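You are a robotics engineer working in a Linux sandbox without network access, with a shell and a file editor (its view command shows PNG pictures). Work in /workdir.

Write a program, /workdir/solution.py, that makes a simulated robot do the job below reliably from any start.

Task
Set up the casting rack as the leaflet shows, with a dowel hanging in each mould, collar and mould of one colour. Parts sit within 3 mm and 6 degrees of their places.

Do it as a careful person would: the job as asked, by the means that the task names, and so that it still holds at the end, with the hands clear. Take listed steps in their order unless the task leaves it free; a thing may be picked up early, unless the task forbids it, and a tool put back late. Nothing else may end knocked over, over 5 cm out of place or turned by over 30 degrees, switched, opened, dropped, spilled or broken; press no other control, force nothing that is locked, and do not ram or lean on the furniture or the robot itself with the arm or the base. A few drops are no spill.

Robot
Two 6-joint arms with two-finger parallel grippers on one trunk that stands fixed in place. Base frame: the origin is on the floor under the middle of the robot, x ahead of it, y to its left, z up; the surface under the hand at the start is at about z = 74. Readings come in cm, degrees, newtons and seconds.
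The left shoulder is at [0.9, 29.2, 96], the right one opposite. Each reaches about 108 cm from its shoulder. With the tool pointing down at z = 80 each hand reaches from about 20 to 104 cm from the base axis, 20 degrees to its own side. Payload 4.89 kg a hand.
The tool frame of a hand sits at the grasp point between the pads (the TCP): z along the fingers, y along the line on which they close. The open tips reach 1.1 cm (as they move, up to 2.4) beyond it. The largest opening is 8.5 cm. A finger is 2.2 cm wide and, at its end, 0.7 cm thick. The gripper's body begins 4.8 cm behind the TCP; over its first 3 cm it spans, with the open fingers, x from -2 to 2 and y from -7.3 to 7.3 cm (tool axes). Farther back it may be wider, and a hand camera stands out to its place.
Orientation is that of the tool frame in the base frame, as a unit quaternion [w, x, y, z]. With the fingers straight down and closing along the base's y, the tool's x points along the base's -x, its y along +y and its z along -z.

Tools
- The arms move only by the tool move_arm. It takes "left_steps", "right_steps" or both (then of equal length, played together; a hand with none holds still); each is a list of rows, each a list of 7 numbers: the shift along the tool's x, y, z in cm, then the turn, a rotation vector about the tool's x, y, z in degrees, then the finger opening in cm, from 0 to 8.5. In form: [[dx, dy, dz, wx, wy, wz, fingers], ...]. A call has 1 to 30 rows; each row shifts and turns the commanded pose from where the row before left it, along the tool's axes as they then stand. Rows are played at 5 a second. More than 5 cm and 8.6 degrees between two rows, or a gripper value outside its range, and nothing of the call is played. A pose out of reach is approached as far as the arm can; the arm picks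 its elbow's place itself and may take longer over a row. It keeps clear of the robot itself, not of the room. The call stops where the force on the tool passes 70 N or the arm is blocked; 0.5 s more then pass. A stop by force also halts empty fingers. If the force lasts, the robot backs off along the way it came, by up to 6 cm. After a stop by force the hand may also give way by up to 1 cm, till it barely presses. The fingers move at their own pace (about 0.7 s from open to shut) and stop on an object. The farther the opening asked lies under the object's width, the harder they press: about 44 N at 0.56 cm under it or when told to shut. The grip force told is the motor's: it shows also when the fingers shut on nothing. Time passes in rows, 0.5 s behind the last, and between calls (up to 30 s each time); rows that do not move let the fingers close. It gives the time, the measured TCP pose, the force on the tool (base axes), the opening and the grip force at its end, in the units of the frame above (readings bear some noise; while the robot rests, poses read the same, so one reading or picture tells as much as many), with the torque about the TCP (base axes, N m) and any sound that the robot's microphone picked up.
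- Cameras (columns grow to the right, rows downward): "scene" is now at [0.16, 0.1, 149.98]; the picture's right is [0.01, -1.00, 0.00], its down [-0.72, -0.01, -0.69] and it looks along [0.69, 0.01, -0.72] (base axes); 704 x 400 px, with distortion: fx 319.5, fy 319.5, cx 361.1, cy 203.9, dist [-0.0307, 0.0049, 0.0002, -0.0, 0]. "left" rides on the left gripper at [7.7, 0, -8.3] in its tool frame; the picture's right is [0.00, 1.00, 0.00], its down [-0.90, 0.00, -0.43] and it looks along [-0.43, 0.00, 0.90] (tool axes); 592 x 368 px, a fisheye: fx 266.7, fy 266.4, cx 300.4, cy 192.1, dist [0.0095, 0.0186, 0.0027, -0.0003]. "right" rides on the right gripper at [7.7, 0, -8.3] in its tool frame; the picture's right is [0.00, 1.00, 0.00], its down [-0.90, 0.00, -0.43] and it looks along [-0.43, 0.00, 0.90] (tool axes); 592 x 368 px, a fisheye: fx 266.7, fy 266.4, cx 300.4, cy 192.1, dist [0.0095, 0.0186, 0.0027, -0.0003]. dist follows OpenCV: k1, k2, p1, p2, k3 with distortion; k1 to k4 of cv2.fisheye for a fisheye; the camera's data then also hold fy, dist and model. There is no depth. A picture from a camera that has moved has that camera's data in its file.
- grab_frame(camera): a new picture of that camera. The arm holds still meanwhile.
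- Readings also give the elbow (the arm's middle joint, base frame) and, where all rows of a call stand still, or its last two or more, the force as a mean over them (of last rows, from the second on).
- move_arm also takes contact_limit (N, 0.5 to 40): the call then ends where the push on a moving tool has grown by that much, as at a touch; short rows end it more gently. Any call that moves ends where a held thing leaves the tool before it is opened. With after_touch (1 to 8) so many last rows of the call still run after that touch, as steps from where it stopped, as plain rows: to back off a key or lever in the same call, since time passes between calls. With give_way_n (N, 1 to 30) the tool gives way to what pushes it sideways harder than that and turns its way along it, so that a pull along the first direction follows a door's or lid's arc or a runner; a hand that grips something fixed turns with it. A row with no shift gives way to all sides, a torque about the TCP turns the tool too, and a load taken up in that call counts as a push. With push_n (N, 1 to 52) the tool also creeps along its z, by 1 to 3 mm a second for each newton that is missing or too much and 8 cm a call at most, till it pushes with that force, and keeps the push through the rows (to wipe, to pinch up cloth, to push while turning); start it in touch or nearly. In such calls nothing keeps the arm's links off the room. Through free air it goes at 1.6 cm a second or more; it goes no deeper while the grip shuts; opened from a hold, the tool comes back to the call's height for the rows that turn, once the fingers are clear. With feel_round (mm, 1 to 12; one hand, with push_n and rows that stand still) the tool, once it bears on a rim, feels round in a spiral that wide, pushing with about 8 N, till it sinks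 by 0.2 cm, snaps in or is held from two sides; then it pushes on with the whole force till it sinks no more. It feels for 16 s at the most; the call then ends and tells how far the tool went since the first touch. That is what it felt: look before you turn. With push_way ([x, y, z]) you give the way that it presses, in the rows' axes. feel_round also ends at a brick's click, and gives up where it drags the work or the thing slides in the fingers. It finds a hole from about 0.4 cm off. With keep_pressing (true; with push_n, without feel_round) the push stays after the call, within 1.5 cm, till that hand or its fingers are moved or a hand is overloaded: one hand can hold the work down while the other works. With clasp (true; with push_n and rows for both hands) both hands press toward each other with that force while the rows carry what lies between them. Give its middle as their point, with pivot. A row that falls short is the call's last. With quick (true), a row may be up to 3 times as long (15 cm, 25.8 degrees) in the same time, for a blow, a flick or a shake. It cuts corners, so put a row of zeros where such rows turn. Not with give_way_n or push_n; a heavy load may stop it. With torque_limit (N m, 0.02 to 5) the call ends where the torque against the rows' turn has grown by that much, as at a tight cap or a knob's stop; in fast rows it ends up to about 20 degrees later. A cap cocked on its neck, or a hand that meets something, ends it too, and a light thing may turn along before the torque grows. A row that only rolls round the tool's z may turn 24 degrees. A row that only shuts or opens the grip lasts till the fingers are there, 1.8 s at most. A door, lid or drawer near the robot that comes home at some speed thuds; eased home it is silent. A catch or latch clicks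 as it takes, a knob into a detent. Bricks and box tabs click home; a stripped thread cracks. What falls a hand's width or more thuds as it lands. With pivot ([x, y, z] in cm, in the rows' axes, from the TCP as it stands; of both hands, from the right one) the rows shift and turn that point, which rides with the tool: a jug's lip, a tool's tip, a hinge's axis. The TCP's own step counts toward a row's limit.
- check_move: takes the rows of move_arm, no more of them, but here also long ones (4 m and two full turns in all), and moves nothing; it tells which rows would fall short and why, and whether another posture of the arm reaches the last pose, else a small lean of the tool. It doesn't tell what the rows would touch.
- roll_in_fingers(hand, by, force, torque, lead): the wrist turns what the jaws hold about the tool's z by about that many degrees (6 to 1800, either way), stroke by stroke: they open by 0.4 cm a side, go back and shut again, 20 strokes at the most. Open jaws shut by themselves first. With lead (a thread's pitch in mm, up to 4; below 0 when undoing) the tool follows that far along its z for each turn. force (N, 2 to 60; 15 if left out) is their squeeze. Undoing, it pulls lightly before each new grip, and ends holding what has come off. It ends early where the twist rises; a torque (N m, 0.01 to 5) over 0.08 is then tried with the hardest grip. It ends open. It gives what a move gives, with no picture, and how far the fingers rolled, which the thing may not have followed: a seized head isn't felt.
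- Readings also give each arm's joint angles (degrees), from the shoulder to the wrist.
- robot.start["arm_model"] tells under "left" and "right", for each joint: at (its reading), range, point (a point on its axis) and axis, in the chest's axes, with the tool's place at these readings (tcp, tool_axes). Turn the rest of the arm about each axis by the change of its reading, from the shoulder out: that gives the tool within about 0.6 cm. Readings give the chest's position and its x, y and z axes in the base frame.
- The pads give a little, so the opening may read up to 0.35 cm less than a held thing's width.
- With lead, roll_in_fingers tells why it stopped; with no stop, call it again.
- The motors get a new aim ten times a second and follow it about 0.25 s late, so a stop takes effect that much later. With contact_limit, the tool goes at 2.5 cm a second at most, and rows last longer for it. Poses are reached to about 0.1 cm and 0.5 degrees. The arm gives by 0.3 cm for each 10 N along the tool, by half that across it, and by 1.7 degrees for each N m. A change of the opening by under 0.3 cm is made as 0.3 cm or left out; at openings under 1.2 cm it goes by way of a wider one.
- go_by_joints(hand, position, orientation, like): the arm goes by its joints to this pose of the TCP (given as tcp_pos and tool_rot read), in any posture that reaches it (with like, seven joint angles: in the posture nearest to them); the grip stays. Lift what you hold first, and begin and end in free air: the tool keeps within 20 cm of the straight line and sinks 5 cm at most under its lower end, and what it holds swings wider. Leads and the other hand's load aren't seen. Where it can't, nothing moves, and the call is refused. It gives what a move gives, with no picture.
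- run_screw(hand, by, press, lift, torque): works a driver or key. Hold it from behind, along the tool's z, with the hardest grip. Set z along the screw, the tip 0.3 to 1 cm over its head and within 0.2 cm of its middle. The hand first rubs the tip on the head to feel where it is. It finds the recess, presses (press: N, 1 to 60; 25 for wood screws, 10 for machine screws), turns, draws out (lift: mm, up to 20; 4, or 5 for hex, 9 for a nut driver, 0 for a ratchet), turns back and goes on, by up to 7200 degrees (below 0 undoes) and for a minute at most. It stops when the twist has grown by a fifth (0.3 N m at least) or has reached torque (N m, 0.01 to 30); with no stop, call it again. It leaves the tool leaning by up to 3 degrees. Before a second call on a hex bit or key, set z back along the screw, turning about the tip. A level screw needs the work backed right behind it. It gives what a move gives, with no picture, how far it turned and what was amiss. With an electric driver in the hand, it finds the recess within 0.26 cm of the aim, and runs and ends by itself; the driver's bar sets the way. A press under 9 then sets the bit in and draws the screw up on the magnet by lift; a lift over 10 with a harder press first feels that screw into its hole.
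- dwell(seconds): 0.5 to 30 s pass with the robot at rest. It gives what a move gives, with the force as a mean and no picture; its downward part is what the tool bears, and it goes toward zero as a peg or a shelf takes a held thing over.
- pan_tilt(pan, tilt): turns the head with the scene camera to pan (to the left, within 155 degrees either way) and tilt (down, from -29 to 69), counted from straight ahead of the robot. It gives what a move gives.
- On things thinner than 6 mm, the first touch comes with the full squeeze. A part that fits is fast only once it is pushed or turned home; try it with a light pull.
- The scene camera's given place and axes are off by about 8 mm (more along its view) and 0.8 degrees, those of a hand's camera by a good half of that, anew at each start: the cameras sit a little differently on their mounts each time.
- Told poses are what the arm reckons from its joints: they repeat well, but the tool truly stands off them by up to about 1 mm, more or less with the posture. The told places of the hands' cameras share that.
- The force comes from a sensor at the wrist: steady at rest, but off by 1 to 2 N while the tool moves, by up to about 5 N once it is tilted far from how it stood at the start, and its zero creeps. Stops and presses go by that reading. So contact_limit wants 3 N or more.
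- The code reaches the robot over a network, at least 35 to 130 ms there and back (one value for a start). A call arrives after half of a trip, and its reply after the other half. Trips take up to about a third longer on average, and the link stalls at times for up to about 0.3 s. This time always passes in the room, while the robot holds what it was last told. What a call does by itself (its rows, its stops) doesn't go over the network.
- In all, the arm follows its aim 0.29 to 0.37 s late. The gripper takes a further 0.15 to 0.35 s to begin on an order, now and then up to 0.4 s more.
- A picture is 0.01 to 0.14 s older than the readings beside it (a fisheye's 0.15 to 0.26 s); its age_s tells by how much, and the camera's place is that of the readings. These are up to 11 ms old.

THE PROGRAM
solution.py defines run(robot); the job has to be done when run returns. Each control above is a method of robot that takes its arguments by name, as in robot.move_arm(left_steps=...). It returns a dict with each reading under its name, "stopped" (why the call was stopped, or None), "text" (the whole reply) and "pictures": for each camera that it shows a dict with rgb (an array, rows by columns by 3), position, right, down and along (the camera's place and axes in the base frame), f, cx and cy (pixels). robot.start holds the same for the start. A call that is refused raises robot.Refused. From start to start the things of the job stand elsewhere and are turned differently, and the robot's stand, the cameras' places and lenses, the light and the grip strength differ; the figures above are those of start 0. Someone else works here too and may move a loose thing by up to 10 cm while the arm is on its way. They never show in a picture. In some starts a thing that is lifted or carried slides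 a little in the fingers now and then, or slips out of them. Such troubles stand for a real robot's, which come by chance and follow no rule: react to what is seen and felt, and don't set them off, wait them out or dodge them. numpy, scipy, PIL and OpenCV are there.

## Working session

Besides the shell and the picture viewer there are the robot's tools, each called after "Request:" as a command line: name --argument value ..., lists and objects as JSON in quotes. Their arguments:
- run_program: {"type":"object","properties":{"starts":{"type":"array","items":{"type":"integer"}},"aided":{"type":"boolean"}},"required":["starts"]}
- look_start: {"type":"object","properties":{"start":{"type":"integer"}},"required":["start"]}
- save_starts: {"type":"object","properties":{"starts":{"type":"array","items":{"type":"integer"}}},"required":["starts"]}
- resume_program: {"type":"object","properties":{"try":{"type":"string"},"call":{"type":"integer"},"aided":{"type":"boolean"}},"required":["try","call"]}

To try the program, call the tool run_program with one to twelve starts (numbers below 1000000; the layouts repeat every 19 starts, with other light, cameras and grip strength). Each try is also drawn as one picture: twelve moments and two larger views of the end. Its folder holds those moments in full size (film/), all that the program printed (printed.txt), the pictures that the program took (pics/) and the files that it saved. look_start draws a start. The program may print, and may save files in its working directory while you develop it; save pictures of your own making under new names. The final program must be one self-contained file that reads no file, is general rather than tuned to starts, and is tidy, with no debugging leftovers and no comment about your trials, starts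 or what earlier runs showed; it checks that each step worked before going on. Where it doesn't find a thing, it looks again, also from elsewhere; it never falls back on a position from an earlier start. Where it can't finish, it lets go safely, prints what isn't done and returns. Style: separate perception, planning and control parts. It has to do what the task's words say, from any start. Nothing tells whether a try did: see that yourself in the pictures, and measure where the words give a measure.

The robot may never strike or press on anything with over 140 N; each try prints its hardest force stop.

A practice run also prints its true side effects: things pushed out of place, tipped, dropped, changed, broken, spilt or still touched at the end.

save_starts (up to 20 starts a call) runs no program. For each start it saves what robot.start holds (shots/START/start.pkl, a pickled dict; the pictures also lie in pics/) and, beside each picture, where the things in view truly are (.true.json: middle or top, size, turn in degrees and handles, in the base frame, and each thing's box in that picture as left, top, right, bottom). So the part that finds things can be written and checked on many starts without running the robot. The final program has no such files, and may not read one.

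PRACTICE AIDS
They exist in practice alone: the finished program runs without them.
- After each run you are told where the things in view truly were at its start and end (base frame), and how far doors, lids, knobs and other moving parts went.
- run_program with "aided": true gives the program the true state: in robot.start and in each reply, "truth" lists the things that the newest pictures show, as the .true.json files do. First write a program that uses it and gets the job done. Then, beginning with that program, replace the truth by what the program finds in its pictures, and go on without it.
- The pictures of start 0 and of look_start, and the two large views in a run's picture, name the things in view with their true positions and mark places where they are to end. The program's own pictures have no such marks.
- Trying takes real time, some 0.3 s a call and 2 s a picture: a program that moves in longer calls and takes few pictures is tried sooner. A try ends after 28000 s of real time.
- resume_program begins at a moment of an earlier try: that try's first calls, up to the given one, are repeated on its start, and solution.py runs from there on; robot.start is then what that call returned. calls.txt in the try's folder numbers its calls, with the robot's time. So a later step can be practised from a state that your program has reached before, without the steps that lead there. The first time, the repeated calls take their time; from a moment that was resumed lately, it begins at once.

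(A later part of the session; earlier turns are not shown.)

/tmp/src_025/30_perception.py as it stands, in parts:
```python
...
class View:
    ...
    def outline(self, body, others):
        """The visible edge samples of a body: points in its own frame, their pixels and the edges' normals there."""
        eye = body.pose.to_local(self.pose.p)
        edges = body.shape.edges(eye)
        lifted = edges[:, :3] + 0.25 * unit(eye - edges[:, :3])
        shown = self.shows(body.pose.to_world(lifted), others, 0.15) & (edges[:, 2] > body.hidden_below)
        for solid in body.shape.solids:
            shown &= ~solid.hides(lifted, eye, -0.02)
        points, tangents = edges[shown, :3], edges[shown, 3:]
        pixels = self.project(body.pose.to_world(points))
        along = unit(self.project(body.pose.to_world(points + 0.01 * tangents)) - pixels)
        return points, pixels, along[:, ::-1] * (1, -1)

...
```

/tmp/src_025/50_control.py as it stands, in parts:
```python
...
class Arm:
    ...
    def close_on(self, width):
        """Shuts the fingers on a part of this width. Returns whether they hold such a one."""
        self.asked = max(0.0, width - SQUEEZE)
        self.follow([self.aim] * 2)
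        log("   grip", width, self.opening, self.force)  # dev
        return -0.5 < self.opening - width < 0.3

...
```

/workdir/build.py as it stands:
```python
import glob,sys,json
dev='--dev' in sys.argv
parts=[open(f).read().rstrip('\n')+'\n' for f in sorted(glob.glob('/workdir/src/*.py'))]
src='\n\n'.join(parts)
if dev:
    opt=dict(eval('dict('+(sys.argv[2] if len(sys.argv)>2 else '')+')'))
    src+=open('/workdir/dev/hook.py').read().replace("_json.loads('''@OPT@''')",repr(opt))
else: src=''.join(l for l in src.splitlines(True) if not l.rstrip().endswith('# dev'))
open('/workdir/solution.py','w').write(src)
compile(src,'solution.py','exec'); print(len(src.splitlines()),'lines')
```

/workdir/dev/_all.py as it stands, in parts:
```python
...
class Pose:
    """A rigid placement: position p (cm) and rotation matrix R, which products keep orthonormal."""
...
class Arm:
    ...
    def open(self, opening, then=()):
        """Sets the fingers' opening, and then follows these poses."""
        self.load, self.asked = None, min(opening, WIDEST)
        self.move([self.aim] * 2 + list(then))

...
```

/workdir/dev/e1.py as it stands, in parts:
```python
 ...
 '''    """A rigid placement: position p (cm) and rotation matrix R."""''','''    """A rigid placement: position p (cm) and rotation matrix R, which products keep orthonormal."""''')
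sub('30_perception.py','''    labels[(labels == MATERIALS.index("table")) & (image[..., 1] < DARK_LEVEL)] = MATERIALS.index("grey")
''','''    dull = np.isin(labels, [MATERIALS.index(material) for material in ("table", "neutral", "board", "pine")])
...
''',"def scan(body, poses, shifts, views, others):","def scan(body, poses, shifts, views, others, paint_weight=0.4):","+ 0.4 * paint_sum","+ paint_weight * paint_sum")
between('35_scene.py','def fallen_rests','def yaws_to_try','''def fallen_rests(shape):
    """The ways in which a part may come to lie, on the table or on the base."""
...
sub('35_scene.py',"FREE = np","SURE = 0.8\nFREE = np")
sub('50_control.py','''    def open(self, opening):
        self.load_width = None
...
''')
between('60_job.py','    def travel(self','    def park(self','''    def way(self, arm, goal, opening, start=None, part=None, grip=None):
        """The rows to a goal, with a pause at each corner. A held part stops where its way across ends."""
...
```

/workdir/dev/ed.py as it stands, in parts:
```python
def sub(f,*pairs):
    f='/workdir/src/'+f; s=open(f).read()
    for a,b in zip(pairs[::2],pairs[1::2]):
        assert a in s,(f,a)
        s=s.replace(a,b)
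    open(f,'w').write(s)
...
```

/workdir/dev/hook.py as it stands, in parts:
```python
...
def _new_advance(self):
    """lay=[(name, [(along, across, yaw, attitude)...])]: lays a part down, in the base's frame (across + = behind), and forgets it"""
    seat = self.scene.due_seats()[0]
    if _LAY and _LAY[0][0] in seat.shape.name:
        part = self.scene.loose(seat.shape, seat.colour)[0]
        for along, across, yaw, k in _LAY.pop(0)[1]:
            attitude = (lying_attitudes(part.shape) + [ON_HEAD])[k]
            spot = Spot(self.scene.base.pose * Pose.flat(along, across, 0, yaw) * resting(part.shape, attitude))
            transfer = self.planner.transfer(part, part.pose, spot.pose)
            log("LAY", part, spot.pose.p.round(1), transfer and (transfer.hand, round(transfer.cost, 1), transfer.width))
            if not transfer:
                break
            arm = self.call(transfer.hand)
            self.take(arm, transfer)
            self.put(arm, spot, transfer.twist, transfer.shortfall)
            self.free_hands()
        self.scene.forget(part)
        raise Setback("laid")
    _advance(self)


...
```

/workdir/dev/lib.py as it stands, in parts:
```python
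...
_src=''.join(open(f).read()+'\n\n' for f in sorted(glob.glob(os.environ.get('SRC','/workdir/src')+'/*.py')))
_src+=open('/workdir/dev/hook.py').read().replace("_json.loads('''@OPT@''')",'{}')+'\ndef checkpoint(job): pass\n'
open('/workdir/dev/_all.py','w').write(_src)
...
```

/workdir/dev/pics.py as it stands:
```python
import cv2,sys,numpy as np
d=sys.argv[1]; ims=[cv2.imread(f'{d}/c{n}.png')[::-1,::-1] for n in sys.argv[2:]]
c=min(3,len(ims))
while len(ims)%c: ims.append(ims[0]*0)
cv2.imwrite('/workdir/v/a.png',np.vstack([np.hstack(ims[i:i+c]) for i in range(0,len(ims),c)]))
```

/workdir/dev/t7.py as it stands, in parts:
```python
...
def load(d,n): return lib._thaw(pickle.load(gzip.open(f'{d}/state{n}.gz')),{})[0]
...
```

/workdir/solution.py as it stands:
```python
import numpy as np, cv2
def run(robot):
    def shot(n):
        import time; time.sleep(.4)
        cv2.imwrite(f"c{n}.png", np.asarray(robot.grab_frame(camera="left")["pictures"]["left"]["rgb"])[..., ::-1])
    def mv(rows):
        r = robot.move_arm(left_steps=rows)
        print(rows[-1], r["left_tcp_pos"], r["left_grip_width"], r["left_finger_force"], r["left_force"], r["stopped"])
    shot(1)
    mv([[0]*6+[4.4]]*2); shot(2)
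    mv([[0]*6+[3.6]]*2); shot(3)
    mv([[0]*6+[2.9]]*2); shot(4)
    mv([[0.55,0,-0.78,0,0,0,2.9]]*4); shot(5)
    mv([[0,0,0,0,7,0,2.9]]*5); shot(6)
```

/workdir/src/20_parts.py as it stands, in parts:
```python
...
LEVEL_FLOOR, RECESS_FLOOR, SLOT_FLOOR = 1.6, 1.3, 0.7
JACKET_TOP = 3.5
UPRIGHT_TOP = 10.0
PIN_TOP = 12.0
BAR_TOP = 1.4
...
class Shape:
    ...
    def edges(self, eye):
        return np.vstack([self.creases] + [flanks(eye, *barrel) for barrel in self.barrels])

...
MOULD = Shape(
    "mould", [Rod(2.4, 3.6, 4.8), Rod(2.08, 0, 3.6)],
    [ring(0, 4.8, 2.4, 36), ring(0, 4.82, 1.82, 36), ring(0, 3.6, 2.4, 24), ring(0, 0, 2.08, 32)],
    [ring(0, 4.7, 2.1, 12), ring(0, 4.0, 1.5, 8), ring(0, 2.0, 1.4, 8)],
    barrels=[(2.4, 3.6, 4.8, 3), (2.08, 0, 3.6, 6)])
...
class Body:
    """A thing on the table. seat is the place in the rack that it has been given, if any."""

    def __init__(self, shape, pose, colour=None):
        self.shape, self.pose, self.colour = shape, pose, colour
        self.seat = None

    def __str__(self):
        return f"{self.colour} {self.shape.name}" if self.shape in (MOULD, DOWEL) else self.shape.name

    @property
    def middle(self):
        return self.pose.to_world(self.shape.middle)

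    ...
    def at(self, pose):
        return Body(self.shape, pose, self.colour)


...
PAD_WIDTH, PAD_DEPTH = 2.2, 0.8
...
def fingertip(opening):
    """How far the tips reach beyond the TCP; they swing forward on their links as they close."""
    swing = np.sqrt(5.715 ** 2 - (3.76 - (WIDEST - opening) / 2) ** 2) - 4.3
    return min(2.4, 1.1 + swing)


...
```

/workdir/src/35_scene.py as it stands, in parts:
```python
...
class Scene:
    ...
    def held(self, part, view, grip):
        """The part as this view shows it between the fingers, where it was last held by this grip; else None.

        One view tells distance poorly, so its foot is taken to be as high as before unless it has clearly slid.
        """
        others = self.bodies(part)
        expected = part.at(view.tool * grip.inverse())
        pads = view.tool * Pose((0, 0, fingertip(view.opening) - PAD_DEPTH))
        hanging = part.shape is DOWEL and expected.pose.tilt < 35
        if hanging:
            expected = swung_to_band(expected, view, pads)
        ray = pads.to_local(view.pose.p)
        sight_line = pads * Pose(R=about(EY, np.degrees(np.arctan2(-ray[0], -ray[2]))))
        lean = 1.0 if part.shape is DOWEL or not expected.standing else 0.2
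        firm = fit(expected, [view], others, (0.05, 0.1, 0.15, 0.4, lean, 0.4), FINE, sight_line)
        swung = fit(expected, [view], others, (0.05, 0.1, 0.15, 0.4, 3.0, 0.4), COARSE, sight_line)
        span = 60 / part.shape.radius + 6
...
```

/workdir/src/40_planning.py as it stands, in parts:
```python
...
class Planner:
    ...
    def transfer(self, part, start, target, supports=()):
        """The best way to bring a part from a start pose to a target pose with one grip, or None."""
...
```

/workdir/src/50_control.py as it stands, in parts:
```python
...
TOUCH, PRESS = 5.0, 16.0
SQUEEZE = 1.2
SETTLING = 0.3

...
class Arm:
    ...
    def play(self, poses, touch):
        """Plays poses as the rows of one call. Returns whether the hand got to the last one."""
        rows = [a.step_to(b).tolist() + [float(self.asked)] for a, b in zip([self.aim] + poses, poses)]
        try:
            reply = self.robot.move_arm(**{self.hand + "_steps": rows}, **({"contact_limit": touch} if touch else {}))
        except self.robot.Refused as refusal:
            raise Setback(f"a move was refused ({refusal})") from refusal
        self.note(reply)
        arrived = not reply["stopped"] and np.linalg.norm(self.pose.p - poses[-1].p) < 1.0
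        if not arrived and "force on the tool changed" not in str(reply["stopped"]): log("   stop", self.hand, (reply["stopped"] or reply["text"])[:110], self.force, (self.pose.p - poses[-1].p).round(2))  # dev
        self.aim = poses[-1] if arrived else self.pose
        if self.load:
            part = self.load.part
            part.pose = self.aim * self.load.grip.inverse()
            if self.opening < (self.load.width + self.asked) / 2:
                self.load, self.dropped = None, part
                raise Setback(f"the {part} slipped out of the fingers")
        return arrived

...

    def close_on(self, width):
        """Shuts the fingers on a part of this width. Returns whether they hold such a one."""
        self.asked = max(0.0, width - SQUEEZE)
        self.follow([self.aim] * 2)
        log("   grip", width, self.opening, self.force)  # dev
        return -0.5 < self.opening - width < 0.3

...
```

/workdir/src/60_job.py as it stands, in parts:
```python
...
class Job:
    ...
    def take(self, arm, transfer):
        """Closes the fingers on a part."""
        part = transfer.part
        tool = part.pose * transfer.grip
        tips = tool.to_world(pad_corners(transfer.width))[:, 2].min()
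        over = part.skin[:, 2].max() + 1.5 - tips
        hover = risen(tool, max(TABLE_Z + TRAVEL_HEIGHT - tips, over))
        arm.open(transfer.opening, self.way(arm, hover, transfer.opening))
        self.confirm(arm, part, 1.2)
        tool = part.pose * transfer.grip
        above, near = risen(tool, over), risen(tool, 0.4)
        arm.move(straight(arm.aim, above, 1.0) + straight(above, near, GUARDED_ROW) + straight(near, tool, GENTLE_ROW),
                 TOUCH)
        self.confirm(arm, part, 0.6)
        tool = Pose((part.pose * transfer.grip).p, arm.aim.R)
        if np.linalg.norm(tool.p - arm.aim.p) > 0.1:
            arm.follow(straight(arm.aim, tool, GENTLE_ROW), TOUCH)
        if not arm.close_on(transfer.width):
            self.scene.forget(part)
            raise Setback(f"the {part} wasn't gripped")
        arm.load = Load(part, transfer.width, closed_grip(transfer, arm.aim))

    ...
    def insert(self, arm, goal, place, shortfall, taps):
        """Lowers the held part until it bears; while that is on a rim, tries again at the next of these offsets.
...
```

Request:
resume_program --try "030_start27" --call 153

```text
start 27: the program ran to its end; ended at 458 s after 11 calls; force stops 0; side effects: cr mould purple is still touched; picture: runs/031_start27/film.png
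truly, at the start (base frame, cm): casting rack base middle [75.3, -0.2, 75.1], turned -87.0 degrees; round spirit level middle [85.2, -4.2, 74.9], turned -143.0 degrees; mould jacket middle [61.2, 24.8, 75.7], turned 79.0 degrees; silicone mould middle [72.4, -27.8, 76.4], turned 169.0 degrees; collared dowel middle [86.6, -33.6, 80.4], turned 90.0 degrees; mould jacket middle [63.8, 36.4, 75.7], turned -178.0 degrees; silicone mould middle [70.2, -39.8, 76.4], turned 167.0 degrees; collared dowel middle [86.8, -37.6, 80.4], turned 90.0 degrees; mould jacket middle [73.4, 25.4, 75.7], turned 105.0 degrees; silicone mould middle [60.5, -38.0, 76.4], turned -111.0 degrees; collared dowel middle [86.7, -25.0, 80.4], turned 90.0 degrees; mould jacket middle [70.9, 41.3, 75.7], turned -169.0 degrees; silicone mould middle [98.3, -39.1, 76.4], turned -150.0 degrees; collared dowel middle [86.4, -29.2, 80.4], turned 90.0 degrees; rack upright middle [100.6, 34.2, 80.0], turned 157.0 degrees; rack upright middle [85.9, 22.5, 80.0], turned 3.0 degrees
truly, at the end (base frame, cm): casting rack base middle [75.3, -0.2, 75.1], turned -86.0 degrees; round spirit level middle [76.4, -18.2, 76.5], turned -158.0 degrees; mould jacket middle [75.4, -1.4, 77.0], turned 64.0 degrees; silicone mould middle [63.3, 26.7, 82.3], turned -46.0 degrees; collared dowel middle [86.6, -33.6, 80.4], turned 90.0 degrees; mould jacket middle [75.8, -8.1, 77.0], turned 151.0 degrees; silicone mould middle [70.2, -39.8, 76.4], turned 167.0 degrees; collared dowel middle [86.8, -37.6, 80.4], turned 90.0 degrees; mould jacket middle [74.5, 12.3, 77.0], turned 112.0 degrees; silicone mould middle [60.5, -38.0, 76.4], turned -111.0 degrees; collared dowel middle [86.7, -25.0, 80.4], turned 90.0 degrees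; mould jacket middle [75.0, 5.4, 77.0], turned 161.0 degrees; silicone mould middle [98.3, -39.1, 76.4], turned -150.0 degrees; collared dowel middle [86.4, -29.2, 80.4], turned 90.0 degrees; rack upright middle [100.6, 34.2, 80.0], turned 157.0 degrees; rack upright middle [85.9, 22.5, 80.0], turned 3.0 degrees
[0, 0, 0, 0, 0, 0, 4.4] [67.08, 26.87, 77.65] 4.56 2.9 [0.1, -0.4, 2.4] None
[0, 0, 0, 0, 0, 0, 3.6] [67.11, 26.85, 77.69] 4.13 12.2 [0.2, -0.3, 2.9] None
[0, 0, 0, 0, 0, 0, 2.9] [67.13, 26.87, 77.72] 3.81 21.1 [-0.4, -0.4, 4.4] None
[0.55, 0, -0.78, 0, 0, 0, 2.9] [67.04, 26.87, 81.5] 3.81 20.9 [-0.5, 0.3, -0.2] None
[0, 0, 0, 0, 7, 0, 2.9] [67.09, 26.86, 81.46] 3.81 21.0 [0.4, -0.4, 1.8] None
```

```bash
cd /workdir; rm -f v/a.png; python3 dev/pics.py runs/031_start27 1 2 3 4 5 6
```

```text
(no output)
```

View /workdir/v/a.png

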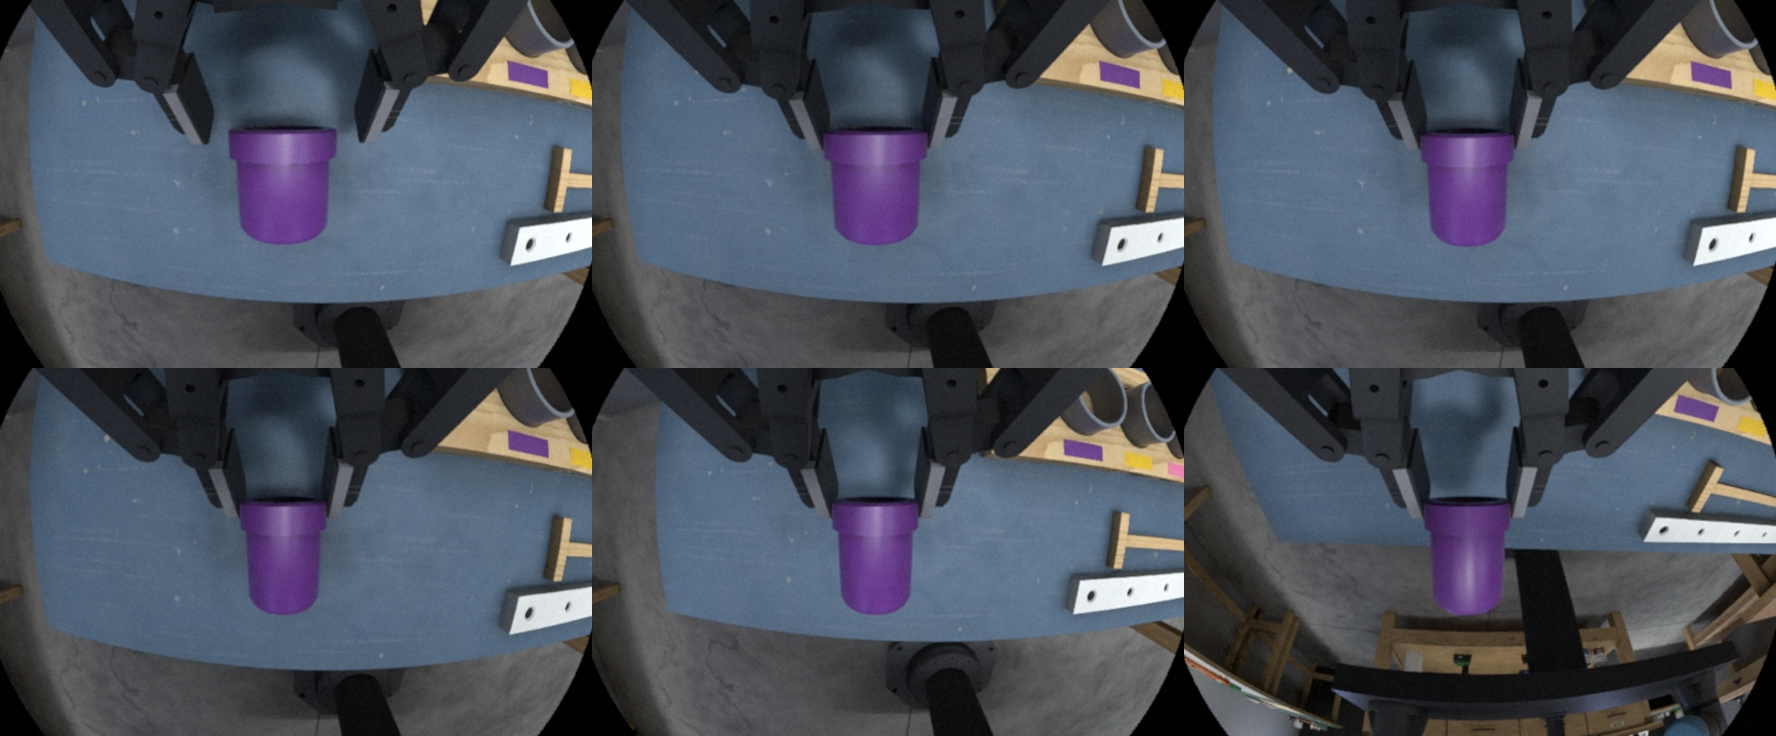

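```bash
cd /workdir; cat > /tmp/g.py <<'E'
import pickle,numpy as np,glob
for d in sorted(glob.glob('/workdir/runs/*/calls.pkl')):
    try: st,C=pickle.load(open(d,'rb'))
    except Exception as e: continue
    for n,(name,kw,r) in enumerate(C):
        s=r.get('stopped')
        if s and 'force on the tool changed' not in s:
            h='left' if 'left_steps' in kw else 'right'
            print(d[14:25],n+1,s[:130],kw.get(h+'_steps',[[0]])[-1][-1],r.get(h+'_grip_width'),r.get(h+'_finger_force'))
E
python3 /tmp/g.py | tail -30; cat > /tmp/g2.py <<'E'
import pickle,numpy as np,glob,collections
D=collections.defaultdict(list)
for d in sorted(glob.glob('/workdir/runs/02*/calls.pkl')):
    st,C=pickle.load(open(d,'rb'))
    for n,(name,kw,r) in enumerate(C):
        for h in('left','right'):
            if h+'_steps' in kw and r[h+'_finger_force']<1: D[round(kw[h+'_steps'][-1][-1])].append(r[h+'_grip_width']-kw[h+'_steps'][-1][-1])
for k in sorted(D): print(k,len(D[k]),np.percentile(D[k],(0,5,50,95,100)).round(2))
E
python3 /tmp/g2.py
```

```text
009_start0/ 45 stopped in row 7 (left hand): the held thing left the tool; the commanded pose is now the measured one 1.1 1.12 0.1
012_start22 637 stopped in row 2 (left hand): the held thing left the tool; the commanded pose is now the measured one 2.3 2.27 0.0
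021_start30 31 stopped in row 21 (right hand): the held thing left the tool; the commanded pose is now the measured one 0.5800000000000001 0.63 0.0
025_start32 32 stopped in row 19 (right hand): the held thing left the tool; the commanded pose is now the measured one 1.5999999999999999 1.61 0.1
026_start32 90 stopped in row 12 (left hand): the held thing left the tool; the commanded pose is now the measured one 3.5999999999999996 3.61 0.7
1 2 [0.05 0.05 0.05 0.05 0.05]
2 14 [-0.03 -0.03 -0.    0.03  0.04]
3 41 [-0.04 -0.04  0.    0.05  0.05]
4 94 [-0.07 -0.03  0.02  0.14  0.15]
5 34 [-0.04 -0.02  0.    0.05  0.09]
6 107 [-0.13 -0.08  0.01  0.08  0.16]
7 100 [-0.05 -0.04  0.04  0.1   0.1 ]
8 289 [-0.03 -0.01  0.01  0.03  0.03]
```

```bash
cd /workdir; cat dev/ed.py; cp -r src /tmp/src_031; cat > /tmp/e.py <<'E'
import sys; sys.path.insert(0,'/workdir/dev')
from ed import *
sub('20_parts.py','JACKET_TOP = 3.5\n','JACKET_TOP = 3.5\nMOULD_WIDTH = 4.8\n')
sub('20_parts.py','''    """A thing on the table. seat is the place in the rack that it has been given, if any."""

    def __init__(self, shape, pose, colour=None):
        self.shape, self.pose, self.colour = shape, pose, colour
''','''    """A thing on the table. seat is its place in the rack, if it has one; strain is how it is pressed out of shape."""

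    strain = np.zeros((3, 3))

    def __init__(self, shape, pose, colour=None):
        self.shape, self.pose, self.colour = shape, pose, colour
''')
sub('20_parts.py','''        return Body(self.shape, pose, self.colour)
''','''        moved = Body(self.shape, pose, self.colour)
        moved.strain = self.strain
        return moved
''')
sub('30_perception.py','''        points, tangents = edges[shown, :3], edges[shown, 3:]
''','''        points, tangents = edges[shown, :3], edges[shown, 3:]
        points = points - (points - body.shape.middle) @ body.strain
''')
sub('35_scene.py','''        pads = view.tool * Pose((0, 0, fingertip(view.opening) - PAD_DEPTH))
        hanging''','''        if part.shape is MOULD and view.opening < MOULD_WIDTH - 0.2:
            expected.strain = (1 - view.opening / MOULD_WIDTH) * np.outer(grip.R[:, 1], grip.R[:, 1])
        pads = view.tool * Pose((0, 0, fingertip(view.opening) - PAD_DEPTH))
        hanging''')
sub('35_scene.py','''        One view tells distance poorly, so its foot is taken to be as high as before unless it has clearly slid.
''','''        One view tells distance poorly, so its foot is taken to be as high as before unless it has clearly slid.
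        A mould is soft, and is as narrow as the fingers make it.
''')
sub('50_control.py','if self.opening < (self.load.width + self.asked) / 2:','if self.opening < self.asked + EMPTY:')
sub('50_control.py','SQUEEZE = 1.2\n','SQUEEZE, EMPTY = 1.2, 0.2\n')
sub('50_control.py','''    def close_on(self, width):
        """Shuts the fingers on a part of this width. Returns whether they hold such a one."""''','''    def close_on(self, width, soft):
        """Shuts the fingers on a part of this width, which gives if it is soft. Returns whether they hold it."""''')
sub('50_control.py','return -0.5 < self.opening - width < 0.3','return (-0.9 if soft else -0.5) < self.opening - width < 0.3')
sub('60_job.py','arm.close_on(transfer.width)','arm.close_on(transfer.width, soft=part.shape is MOULD)')
E
python3 /tmp/e.py; grep -n "4\.8" src/20_parts.py src/40_planning.py; grep -n "" runs/030_start27/calls.txt | sed -n '149,150p'
```

```text
def sub(f,*pairs):
    f='/workdir/src/'+f; s=open(f).read()
    for a,b in zip(pairs[::2],pairs[1::2]):
        assert a in s,(f,a)
        s=s.replace(a,b)
    open(f,'w').write(s)
def between(f,a,b,new):
    f='/workdir/src/'+f; s=open(f).read(); i=s.index(a); j=s.index(b,i) if b else len(s)
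    open(f,'w').write(s[:i]+new+s[j:])
src/20_parts.py:18:MOULD_WIDTH = 4.8
src/20_parts.py:60:    "base", [Box((-20.3, -4.8, 0), (20.3, 4.8, BASE_TOP))],
src/20_parts.py:75:    "mould", [Rod(2.4, 3.6, 4.8), Rod(2.08, 0, 3.6)],
src/20_parts.py:76:    [ring(0, 4.8, 2.4, 36), ring(0, 4.82, 1.82, 36), ring(0, 3.6, 2.4, 24), ring(0, 0, 2.08, 32)],
src/20_parts.py:78:    barrels=[(2.4, 3.6, 4.8, 3), (2.08, 0, 3.6, 6)])
src/20_parts.py:243:    return np.array([(0, -4.8), (inner, tip - 3.8), (inner + 3.15, tip - 4.2), knuckle, (knuckle[0], -9.5)])
src/40_planning.py:8:JOINT_RADIUS, FOREARM_RADIUS, FLANGE_RADIUS = 6.3, 4.8, 4.2
src/40_planning.py:21:    Box((-1.9, -1.5, -4.9), (1.9, 1.5, -4.8)), Rod(3.7, -12.0, -9.5))])
src/40_planning.py:123:    MOULD: [Hold(0, 4.8, 3.7, 4.0)] + [Hold(90, 4.8, 0.0, None, 1.0, roll) for roll in (-90, 90)],
149:149 427.8 s grab_frame
150:150 439.8 s move_arm
```

```bash
cd /workdir; sed -i 's/if _LAY and _LAY\[0\]\[0\] in seat.shape.name:/if _LAY and _LAY[0][0] in str(seat):/' dev/hook.py; sed -i 's/    MOULD: \[Hold(0, 4.8, 3.7, 4.0)\] + \[Hold(90, 4.8, 0.0, None, 1.0, roll)/    MOULD: [Hold(0, MOULD_WIDTH, 3.7, 4.0)] + [Hold(90, MOULD_WIDTH, 0.0, None, 1.0, roll)/' src/40_planning.py; cp runs/030_start27/state80.gz st/m_state80.gz; python3 build.py --dev "state='/workdir/st/m_state80.gz',lay=[('yellow mould',[(-28,-10,90,0),(-30,-8,0,1)]),('pink mould',[(-28,-10,0,0),(-23.2,0,90,0)])],seats=3,exec='MOST_SETBACKS=12'"
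```

```text
2473 lines
```

Request:
resume_program --try "030_start27" --call 149

```text
start 27: the program ran to its end; ended at 626 s after 66 calls; force stops 0; side effects: none; picture: runs/032_start27/film.png
truly, at the start (base frame, cm): casting rack base middle [75.3, -0.2, 75.1], turned -87.0 degrees; round spirit level middle [85.2, -4.2, 74.9], turned -143.0 degrees; mould jacket middle [61.2, 24.8, 75.7], turned 79.0 degrees; silicone mould middle [72.4, -27.8, 76.4], turned 169.0 degrees; collared dowel middle [86.6, -33.6, 80.4], turned 90.0 degrees; mould jacket middle [63.8, 36.4, 75.7], turned -178.0 degrees; silicone mould middle [70.2, -39.8, 76.4], turned 167.0 degrees; collared dowel middle [86.8, -37.6, 80.4], turned 90.0 degrees; mould jacket middle [73.4, 25.4, 75.7], turned 105.0 degrees; silicone mould middle [60.5, -38.0, 76.4], turned -111.0 degrees; collared dowel middle [86.7, -25.0, 80.4], turned 90.0 degrees; mould jacket middle [70.9, 41.3, 75.7], turned -169.0 degrees; silicone mould middle [98.3, -39.1, 76.4], turned -150.0 degrees; collared dowel middle [86.4, -29.2, 80.4], turned 90.0 degrees; rack upright middle [100.6, 34.2, 80.0], turned 157.0 degrees; rack upright middle [85.9, 22.5, 80.0], turned 3.0 degrees
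truly, at the end (base frame, cm): casting rack base middle [75.3, -0.2, 75.1], turned -86.0 degrees; round spirit level middle [76.4, -18.2, 76.5], turned -158.0 degrees; mould jacket middle [75.4, -1.4, 77.0], turned 64.0 degrees; silicone mould middle [74.5, 12.3, 77.7], turned -165.0 degrees; collared dowel middle [86.6, -33.6, 80.4], turned 90.0 degrees; mould jacket middle [75.8, -8.2, 77.0], turned 151.0 degrees; silicone mould middle [65.4, 29.2, 76.4], turned -23.0 degrees; collared dowel middle [86.8, -37.6, 80.4], turned 90.0 degrees; mould jacket middle [74.5, 12.3, 77.0], turned 112.0 degrees; silicone mould middle [75.4, -1.4, 77.7], turned -81.0 degrees; collared dowel middle [86.7, -25.0, 80.4], turned 90.0 degrees; mould jacket middle [75.0, 5.4, 77.0], turned 161.0 degrees; silicone mould middle [75.8, -8.2, 77.7], turned -135.0 degrees; collared dowel middle [86.4, -29.2, 80.4], turned 90.0 degrees; rack upright middle [100.6, 34.2, 80.0], turned 157.0 degrees; rack upright middle [85.9, 22.5, 80.0], turned 3.0 degrees
0.04 -0.09  0.  ] e0.83 p0.98 n60
[7]    error [0.16 0.07 0.09]
[8]    lowered 0 0 0.0 [ 1.3 -2.2 -0.4]
[10]    rack [-0.01  0.01  0.  ] 0.04 e0.98 p0.98 n214
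[10]    support None None
[10]    verify [0.03 0.06 0.  ] e0.85 p0.98 n90
[10] LAY yellow mould [61.2 27.  76.1] ('left', np.float64(4.4), 4.8)
[12]    seen [0.03 0.01 0.  ] e0.89 p0.98 n104
[14]    seen [-0.08  0.07  0.  ] e0.80 p0.95 n118
[15]    grip 4.8 4.77 [ 0.5 -1.9  0.2]
[19]    scores [0.76 0.86 0.82 0.82]
[19]    held [ 0.33 -0.2   0.01 -0.6  -0.56 -0.  ] e0.83 p0.88 n106
[19]    error [0.35 0.15 0.67]
[20]    lowered 0 0 -0.12 [-0.4 -0.3  1.8]
[22]    verify [-0.02  0.05  0.  ] e0.80 p0.84 n118
[23] LAY yellow mould [65.5 29.3 78.8] ('left', np.float64(5.2), 4.8)
[25]    seen [0.02 0.01 0.  ] e0.80 p0.98 n61
[27]    seen [-0.2  -0.04  0.  ] e0.72 p0.98 n68
[29]    grip 4.8 4.13 [ 1.6 -1.4 -0.6]
[31]    scores [1.   0.94 0.94 0.91]
[31]    held [-0.07 -0.02  0.32  0.64  1.19  0.02] e0.93 p0.83 n64
[31]    error [0.19 0.04 0.39]
[32]    lowered 0 0 0.27 [-0.1 -0.3  2.2]
[34]    verify [ 0.02 -0.09  0.  ] e0.61 p0.98 n69
Looking again: laid.
[42]    merit yellow mould 1.28
[42]   find [('yellow mould', array([65.5, 29.2, 76.4]), 180)] []
[43] pink mould False right 0.0 4.8 [ 61. -38.  80.  15.  -0.   0.] 0.0
[45]    seen [-0.01  0.05  0.  ] e0.91 p0.98 n101
[47]    seen [0.04 0.01 0.  ] e0.82 p0.98 n109
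[49]    grip 4.8 4.83 [0.5 0.5 0.7]
[52]    scores [0.87 0.84 0.86 0.87]
[52]    held [-0.03  0.02 -0.   -0.42 -0.9  -0.01] e0.87 p0.98 n103
[52]    rack [-0.04  0.1   0.  ] -0.05 e0.99 p0.99 n199
[52]    support [-0.02 -0.05  0.  ] e0.86 p0.88 n46
[52]    error [0.28 0.03 0.22]
[53]    lowered 0 0 0.1 [0.8 0.5 0.9]
[55]    rack [-0.01  0.02  0.  ] -0.0 e0.98 p0.99 n198
[55]    support None None
[55]    verify [-0.04  0.03  0.  ] e0.90 p0.98 n88
[55] teal mould False right 1.0 4.8 [ 98. -39.  80.  30.  20.   0.] 0.0
[57]    seen [-0.03  0.13  0.  ] e0.91 p0.98 n109
[59]    seen [0.07 0.06 0.  ] e0.86 p0.98 n113
[60]    grip 4.8 4.72 [0.8 1.4 1.2]
[63]    scores [0.94 0.9  0.78 0.85]
[63]    held [ 0.01  0.04 -0.   -0.12 -0.15  0.  ] e0.87 p0.98 n97
[63]    rack [0.02 0.01 0.  ] -0.0 e0.97 p0.99 n205
[63]    support [ 0.01 -0.01  0.  ] e0.90 p0.96 n53
[63]    error [0.08 0.12 0.12]
[64]    lowered 0 0 0.04 [0.9 1.8 1.2]
[66]    rack [-0.01 -0.02  0.  ] 0.0 e0.96 p0.98 n204
[66]    support None None
[66]    verify [-0.06 -0.07  0.  ] e0.80 p0.98 n89
Stopped: enough
real time 265 cpu 19 calls 66
```

```bash
cd /workdir; ls runs/032_start27/state*; head -12 runs/032_start27/printed.txt; cp runs/032_start27/state55.gz st/m_state55.gz; python3 build.py --dev "state='/workdir/st/m_state55.gz',seats=2,exec='MOST_SETBACKS=8'"
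```

```text
runs/032_start27/state0.gz
runs/032_start27/state10.gz
runs/032_start27/state42.gz
runs/032_start27/state55.gz
[0] purple mould False left 4.2 4.8 [ 67.  27.  78.   3. -35.  -0.] 0.0
[2]    seen [0.01 0.   0.  ] e0.87 p0.98 n118
[4]    seen [-0.05  0.08  0.  ] e0.79 p0.98 n118
[5]    grip 4.8 4.13 [ 0.  -0.2  2.7]
[7]    scores [0.65 0.89 0.83 0.88]
[7]    held [-0.19 -0.07 -0.01 -0.25  0.97  0.01] e0.60 p0.90 n102
[7]    rack [ 0.   -0.02  0.  ] 0.06 e0.97 p0.98 n208
[7]    support [ 0.04 -0.09  0.  ] e0.83 p0.98 n60
[7]    error [0.16 0.07 0.09]
[8]    lowered 0 0 0.0 [ 1.3 -2.2 -0.4]
[10]    rack [-0.01  0.01  0.  ] 0.04 e0.98 p0.98 n214
[10]    support None None
2473 lines
```

Request:
resume_program --try "032_start27" --call 204

```text
start 27: the program ran to its end; ended at 708 s after 37 calls; force stops 0; side effects: none; picture: runs/033_start27/film.png
truly, at the start (base frame, cm): casting rack base middle [75.3, -0.2, 75.1], turned -87.0 degrees; round spirit level middle [85.2, -4.2, 74.9], turned -143.0 degrees; mould jacket middle [61.2, 24.8, 75.7], turned 79.0 degrees; silicone mould middle [72.4, -27.8, 76.4], turned 169.0 degrees; collared dowel middle [86.6, -33.6, 80.4], turned 90.0 degrees; mould jacket middle [63.8, 36.4, 75.7], turned -178.0 degrees; silicone mould middle [70.2, -39.8, 76.4], turned 167.0 degrees; collared dowel middle [86.8, -37.6, 80.4], turned 90.0 degrees; mould jacket middle [73.4, 25.4, 75.7], turned 105.0 degrees; silicone mould middle [60.5, -38.0, 76.4], turned -111.0 degrees; collared dowel middle [86.7, -25.0, 80.4], turned 90.0 degrees; mould jacket middle [70.9, 41.3, 75.7], turned -169.0 degrees; silicone mould middle [98.3, -39.1, 76.4], turned -150.0 degrees; collared dowel middle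 [86.4, -29.2, 80.4], turned 90.0 degrees; rack upright middle [100.6, 34.2, 80.0], turned 157.0 degrees; rack upright middle [85.9, 22.5, 80.0], turned 3.0 degrees
truly, at the end (base frame, cm): casting rack base middle [75.3, -0.2, 75.1], turned -86.0 degrees; round spirit level middle [76.4, -18.2, 76.5], turned -158.0 degrees; mould jacket middle [75.4, -1.4, 77.0], turned 64.0 degrees; silicone mould middle [74.5, 12.3, 77.7], turned -165.0 degrees; collared dowel middle [86.6, -33.6, 80.4], turned 90.0 degrees; mould jacket middle [75.7, -8.2, 77.0], turned 152.0 degrees; silicone mould middle [74.9, 5.3, 77.7], turned 135.0 degrees; collared dowel middle [86.8, -37.6, 80.4], turned 90.0 degrees; mould jacket middle [74.5, 12.3, 77.0], turned 112.0 degrees; silicone mould middle [75.4, -1.4, 77.7], turned -81.0 degrees; collared dowel middle [86.7, -25.0, 80.4], turned 90.0 degrees; mould jacket middle [75.0, 5.4, 77.0], turned 162.0 degrees; silicone mould middle [75.8, -8.2, 77.7], turned -135.0 degrees; collared dowel middle [86.4, -29.2, 80.4], turned 90.0 degrees; rack upright middle [100.6, 34.2, 80.0], turned 157.0 degrees; rack upright middle [85.9, 22.5, 80.0], turned 3.0 degrees
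[1] teal mould False right 1.0 4.8 [ 98. -39.  80.  30.  20.   0.] 0.0
[3]    seen [-0.04  0.12  0.  ] e0.91 p0.98 n109
[5]    seen [0.06 0.06 0.  ] e0.86 p0.98 n113
[7]    grip 4.8 4.72 [1.2 1.4 1. ]
[10]    scores [0.93 0.88 0.87 0.86]
[10]    held [ 0.02  0.07  0.   -0.05 -0.19  0.  ] e0.88 p0.98 n97
[10]    rack [ 0.02 -0.01  0.  ] -0.02 e0.97 p0.98 n205
[10]    support [-0.03 -0.04  0.  ] e0.80 p0.96 n51
[10]    error [0.01 0.09 0.1 ]
[11]    lowered 0 0 -0.01 [1.  1.8 0.8]
[13]    rack [-0.01  0.03  0.  ] 0.03 e0.96 p0.98 n205
[13]    support None None
[13]    verify [-0.01 -0.09  0.  ] e0.80 p0.98 n90
[14] yellow mould [61. 31. 76.] left 5.2 4.8 [ 66.  29.  76.  15. -50.  -0.] 0.0
[16]    seen [ 0.05 -0.04  0.  ] e0.64 p0.98 n72
[18]    seen [-0.01  0.06  0.  ] e0.90 p0.88 n69
[20]    grip 4.8 4.19 [-0.2  0.   1.6]
[22]    scores [1.01 0.97 0.94 0.94]
[22]    held [ 0.02 -0.01  0.06 -0.66 -1.58  0.06] e0.93 p0.98 n65
[22]    error [0.2  0.01 0.18]
[23]    lowered 0 0 -0.01 [ 1.4 -1.  -0.1]
[25]    verify [-0.02  0.33  0.  ] e0.69 p0.98 n81
Looking again: the yellow mould had to be set down on the way.
[26] yellow mould False left 4.7 4.8 [ 67.  31.  77.  -1. -45.  -0.] 0.0
[28]    seen [-0.15  0.01  0.  ] e0.75 p0.81 n119
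[30]    seen [-0.    0.03  0.  ] e0.81 p0.78 n116
[31]    grip 4.8 4.13 [-0.4  0.1  5.2]
[34]    scores [0.96 0.92 0.89 0.89]
[34]    held [ 0.08 -0.06 -0.   -0.14 -0.11 -0.  ] e0.74 p0.87 n100
[34]    rack [ 0.06 -0.14  0.  ] -0.06 e0.98 p0.97 n130
[34]    support [0.   0.06 0.  ] e0.84 p0.85 n55
[34]    error [0.04 0.19 0.03]
[35]    lowered 0 0 0.04 [-0.1 -1.5 -0.2]
[37]    rack [-0.01  0.    0.  ] -0.06 e0.97 p0.97 n123
[37]    support None None
[37]    verify [-0.06 -0.07  0.  ] e0.88 p0.98 n90
Stopped: enough
real time 161 cpu 14 calls 37
```

```bash
cd /workdir; cat dev/t28.py; python3 dev/t28.py st/27_state26.gz "[[(28,-12,90,0),(28,-14,0,0)],[(28,-12,-90,0),(28,-14,0,1)],[(0,-24,90,0)],[(-28,-12,90,0),(-26,-12,0,0),(-26,-12,0,1)],[(-28,-12,-90,0)]]"
```

```text
# which lay steps are feasible: state name steps
from t7 import *
sc=lib._thaw(pickle.load(gzip.open(sys.argv[1])),{})[0]; pl=Planner(sc); seat=sc.due_seats()[0]
print([(str(p),sc.base.pose.to_local(p.middle)[:2].round()) for p in sc.parts if not p.seat and p.shape is not DOWEL])
for steps in eval(sys.argv[2]):
    part=sc.loose(seat.shape,seat.colour)[0]; p0=part.pose; out=[]
    for along,across,yaw,k in steps:
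        pose=sc.base.pose*Pose.flat(along,across,0,yaw)*resting(part.shape,(lying_attitudes(part.shape)+[ON_HEAD])[k]); t=pl.transfer(part,part.pose,pose)
        out.append(t and (t.hand,round(t.cost,1),t.width)); part.pose=pose
    print(part,steps,out,simulate(sc,part) if all(out) else ''); part.pose=p0
[('upright', array([-22.,  12.])), ('upright', array([-33.,  27.])), ('purple mould', array([27., -5.])), ('yellow mould', array([39., -7.])), ('pink mould', array([ 37., -17.])), ('teal mould', array([40., 21.])), ('jacket', array([-26., -13.])), ('jacket', array([-26.,  -0.])), ('jacket', array([-37.,  -9.])), ('jacket', array([-42.,  -2.])), ('spirit level', array([ 5., 10.])), ('bar', array([  6., -16.]))]
spirit level [(28, -12, 90, 0), (28, -14, 0, 0)] [None, ('right', np.float64(0.9), 2.8)] 
spirit level [(28, -12, -90, 0), (28, -14, 0, 1)] [('left', np.float64(9.6), 2.8), None] 
spirit level [(0, -24, 90, 0)] [('right', np.float64(6.4), 2.8)] ['l5w2.8/40>50S short0.3']
spirit level [(-28, -12, 90, 0), (-26, -12, 0, 0), (-26, -12, 0, 1)] [None, None, None] 
spirit level [(-28, -12, -90, 0)] [None] 
```

```bash
cd /workdir; python3 dev/t28.py st/27_state26.gz "[[(0,-24,90,0),(-8,-24,0,0)],[(0,-24,90,0),(-8,-24,0,1)],[(0,-24,90,0),(-8,-24,-90,0)]]"; python3 build.py --dev "state='/workdir/st/27_state26.gz',lay=[('level',[(0,-24,90,0),(-8,-24,0,1)])],seats=1,exec='MOST_SETBACKS=8'"
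```

```text
[('upright', array([-22.,  12.])), ('upright', array([-33.,  27.])), ('purple mould', array([27., -5.])), ('yellow mould', array([39., -7.])), ('pink mould', array([ 37., -17.])), ('teal mould', array([40., 21.])), ('jacket', array([-26., -13.])), ('jacket', array([-26.,  -0.])), ('jacket', array([-37.,  -9.])), ('jacket', array([-42.,  -2.])), ('spirit level', array([ 5., 10.])), ('bar', array([  6., -16.]))]
spirit level [(0, -24, 90, 0), (-8, -24, 0, 0)] [('right', np.float64(6.4), 2.8), ('left', np.float64(0.7), 2.8)] ['l5w2.8/40>50S short0.3 FLAT']
spirit level [(0, -24, 90, 0), (-8, -24, 0, 1)] [('right', np.float64(6.4), 2.8), ('right', np.float64(4.8), 2.8)] ['l7w2.8/50>40tilt90 FLAT', 'l5w2.8/40>50S short0.3']
spirit level [(0, -24, 90, 0), (-8, -24, -90, 0)] [('right', np.float64(6.4), 2.8), ('right', np.float64(1.7), 2.8)] ['r6w2.8/40>50S short0.3 FLAT']
2473 lines
```

Request:
resume_program --try "013_start27" --call 26

```text
start 27: the program ran to its end; ended at 458 s after 110 calls; force stops 0; side effects: cr level on the floor; picture: runs/034_start27/film.png
truly, at the start (base frame, cm): casting rack base middle [75.3, -0.2, 75.1], turned -87.0 degrees; round spirit level middle [85.2, -4.2, 74.9], turned -143.0 degrees; mould jacket middle [61.2, 24.8, 75.7], turned 79.0 degrees; silicone mould middle [72.4, -27.8, 76.4], turned 169.0 degrees; collared dowel middle [86.6, -33.6, 80.4], turned 90.0 degrees; mould jacket middle [63.8, 36.4, 75.7], turned -178.0 degrees; silicone mould middle [70.2, -39.8, 76.4], turned 167.0 degrees; collared dowel middle [86.8, -37.6, 80.4], turned 90.0 degrees; mould jacket middle [73.4, 25.4, 75.7], turned 105.0 degrees; silicone mould middle [60.5, -38.0, 76.4], turned -111.0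 degrees; collared dowel middle [86.7, -25.0, 80.4], turned 90.0 degrees; mould jacket middle [70.9, 41.3, 75.7], turned -169.0 degrees; silicone mould middle [98.3, -39.1, 76.4], turned -150.0 degrees; collared dowel middle [86.4, -29.2, 80.4], turned 90.0 degrees; rack upright middle [100.6, 34.2, 80.0], turned 157.0 degrees; rack upright middle [85.9, 22.5, 80.0], turned 3.0 degrees
truly, at the end (base frame, cm): casting rack base middle [75.3, -0.2, 75.1], turned -87.0 degrees; mould jacket middle [61.2, 24.8, 75.7], turned 79.0 degrees; silicone mould middle [72.4, -27.8, 76.4], turned 169.0 degrees; collared dowel middle [86.6, -33.6, 80.4], turned 90.0 degrees; mould jacket middle [63.8, 36.4, 75.7], turned -178.0 degrees; silicone mould middle [70.2, -39.8, 76.4], turned 167.0 degrees; collared dowel middle [86.8, -37.6, 80.4], turned 90.0 degrees; mould jacket middle [73.4, 25.4, 75.7], turned 105.0 degrees; silicone mould middle [60.5, -38.0, 76.4], turned -111.0 degrees; collared dowel middle [86.7, -25.0, 80.4], turned 90.0 degrees; mould jacket middle [70.9, 41.3, 75.7], turned -169.0 degrees; silicone mould middle [98.3, -39.1, 76.4], turned -150.0 degrees; collared dowel middle [86.4, -29.2, 80.4], turned 90.0 degrees; rack upright middle [100.6, 34.2, 80.0], turned 157.0 degrees; rack upright middle [85.9, 22.5, 80.0], turned 3.0 degrees; guide bar middle [59.8, -7.3, 74.7], turned -88.0 degrees
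[0] LAY spirit level [50.5 -1.7 75.4] ('right', np.float64(6.4), 2.8)
[2]    seen [0.14 0.02 0.  ] e0.93 p0.96 n72
[4]    seen [0.44 0.04 0.  ] e0.77 p0.81 n46
[6]    grip 2.8 2.75 [-0.5  1.2  0.7]
[9]    scores [0.99 0.95 0.92 0.78]
[9]    held [-0.    0.05 -0.03  0.    0.23 -0.  ] e0.92 p0.96 n59
[9]    error [0.13 0.06 0.01]
[10]    lowered 0 0 -0.51 [-0.7 -0.9  0.2]
[12]    verify None None
Looking again: the spirit level doesn't sit in its place.
[22]   find [('bar', array([59.8, -7.2, 74.7]), 4)] ['spirit level']
[30]   find [('bar', array([59.8, -7.2, 74.7]), 4)] ['spirit level']
[39]   find [('bar', array([59.8, -7.2, 74.7]), 4)] ['spirit level']
[46]   find [('bar', array([59.8, -7.2, 74.7]), 4)] ['spirit level']
[53]   find [('bar', array([59.8, -7.2, 74.7]), 4)] ['spirit level']
[61]   find [('bar', array([59.8, -7.2, 74.7]), 4)] ['spirit level']
Looking again: no way was found to bring the spirit level to its place.
[70]   find [('bar', array([59.8, -7.2, 74.7]), 4)] ['spirit level']
[78]   find [('bar', array([59.8, -7.2, 74.7]), 4)] ['spirit level']
[87]   find [('bar', array([59.8, -7.2, 74.7]), 4)] ['spirit level']
[94]   find [('bar', array([59.8, -7.2, 74.7]), 4)] ['spirit level']
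[101]   find [('bar', array([59.8, -7.2, 74.7]), 4)] ['spirit level']
[109]   find [('bar', array([59.8, -7.2, 74.7]), 4)] ['spirit level']
Stopped: no way was found to bring the spirit level to its place.
Not done: spirit level, jacket, jacket, jacket, jacket, purple mould, yellow mould, pink mould, teal mould, upright, upright, bar, purple dowel, yellow dowel, pink dowel, teal dowel.
real time 475 cpu 54 calls 110
```

```bash
cd /workdir; python3 dev/t28.py st/27_state26.gz "[[(28,-13,-90,0),(-17,-12,0,0)],[(28,-13,-90,0),(-17,-12,0,1)],[(-17,-13,90,0),(-17,-13,0,1)],[(-17,-13,90,0),(-17,-8,0,0)],[(-17,-13,-90,0),(-17,-13,0,1)],[(-10,-9,90,0)],[(-10,-9,-90,0)]]"
```

```text
[('upright', array([-22.,  12.])), ('upright', array([-33.,  27.])), ('purple mould', array([27., -5.])), ('yellow mould', array([39., -7.])), ('pink mould', array([ 37., -17.])), ('teal mould', array([40., 21.])), ('jacket', array([-26., -13.])), ('jacket', array([-26.,  -0.])), ('jacket', array([-37.,  -9.])), ('jacket', array([-42.,  -2.])), ('spirit level', array([ 5., 10.])), ('bar', array([  6., -16.]))]
spirit level [(28, -13, -90, 0), (-17, -12, 0, 0)] [('left', np.float64(9.8), 2.8), ('right', np.float64(1.3), 2.8)] ['l5w2.8/40>50S short0.3']
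spirit level [(28, -13, -90, 0), (-17, -12, 0, 1)] [('left', np.float64(9.8), 2.8), None] 
spirit level [(-17, -13, 90, 0), (-17, -13, 0, 1)] [('left', np.float64(7.9), 2.8), ('left', np.float64(6.0), 2.8)] ['l7w2.8/50>40tilt90', 'l5w2.8/40>50S short0.3']
spirit level [(-17, -13, 90, 0), (-17, -8, 0, 0)] [('left', np.float64(7.9), 2.8), ('right', np.float64(1.6), 1.8)] ['l1w1.8/2>2tilt90', 'l5w2.8/40>50S short0.3']
spirit level [(-17, -13, -90, 0), (-17, -13, 0, 1)] [('right', np.float64(8.4), 2.8), ('left', np.float64(7.2), 2.8)] ['l7w2.8/50>40tilt90', 'l5w2.8/40>50S short0.3']
spirit level [(-10, -9, 90, 0)] [None] 
spirit level [(-10, -9, -90, 0)] [('left', np.float64(13.0), 2.8)] ['r12w2.8/41>50S short0.3']
```

```bash
cd /workdir; python3 build.py --dev "state='/workdir/st/27_state26.gz',lay=[('level',[(-17,-13,90,0),(-17,-8,0,0)])],seats=1,exec='MOST_SETBACKS=6'"
```

```text
2473 lines
```

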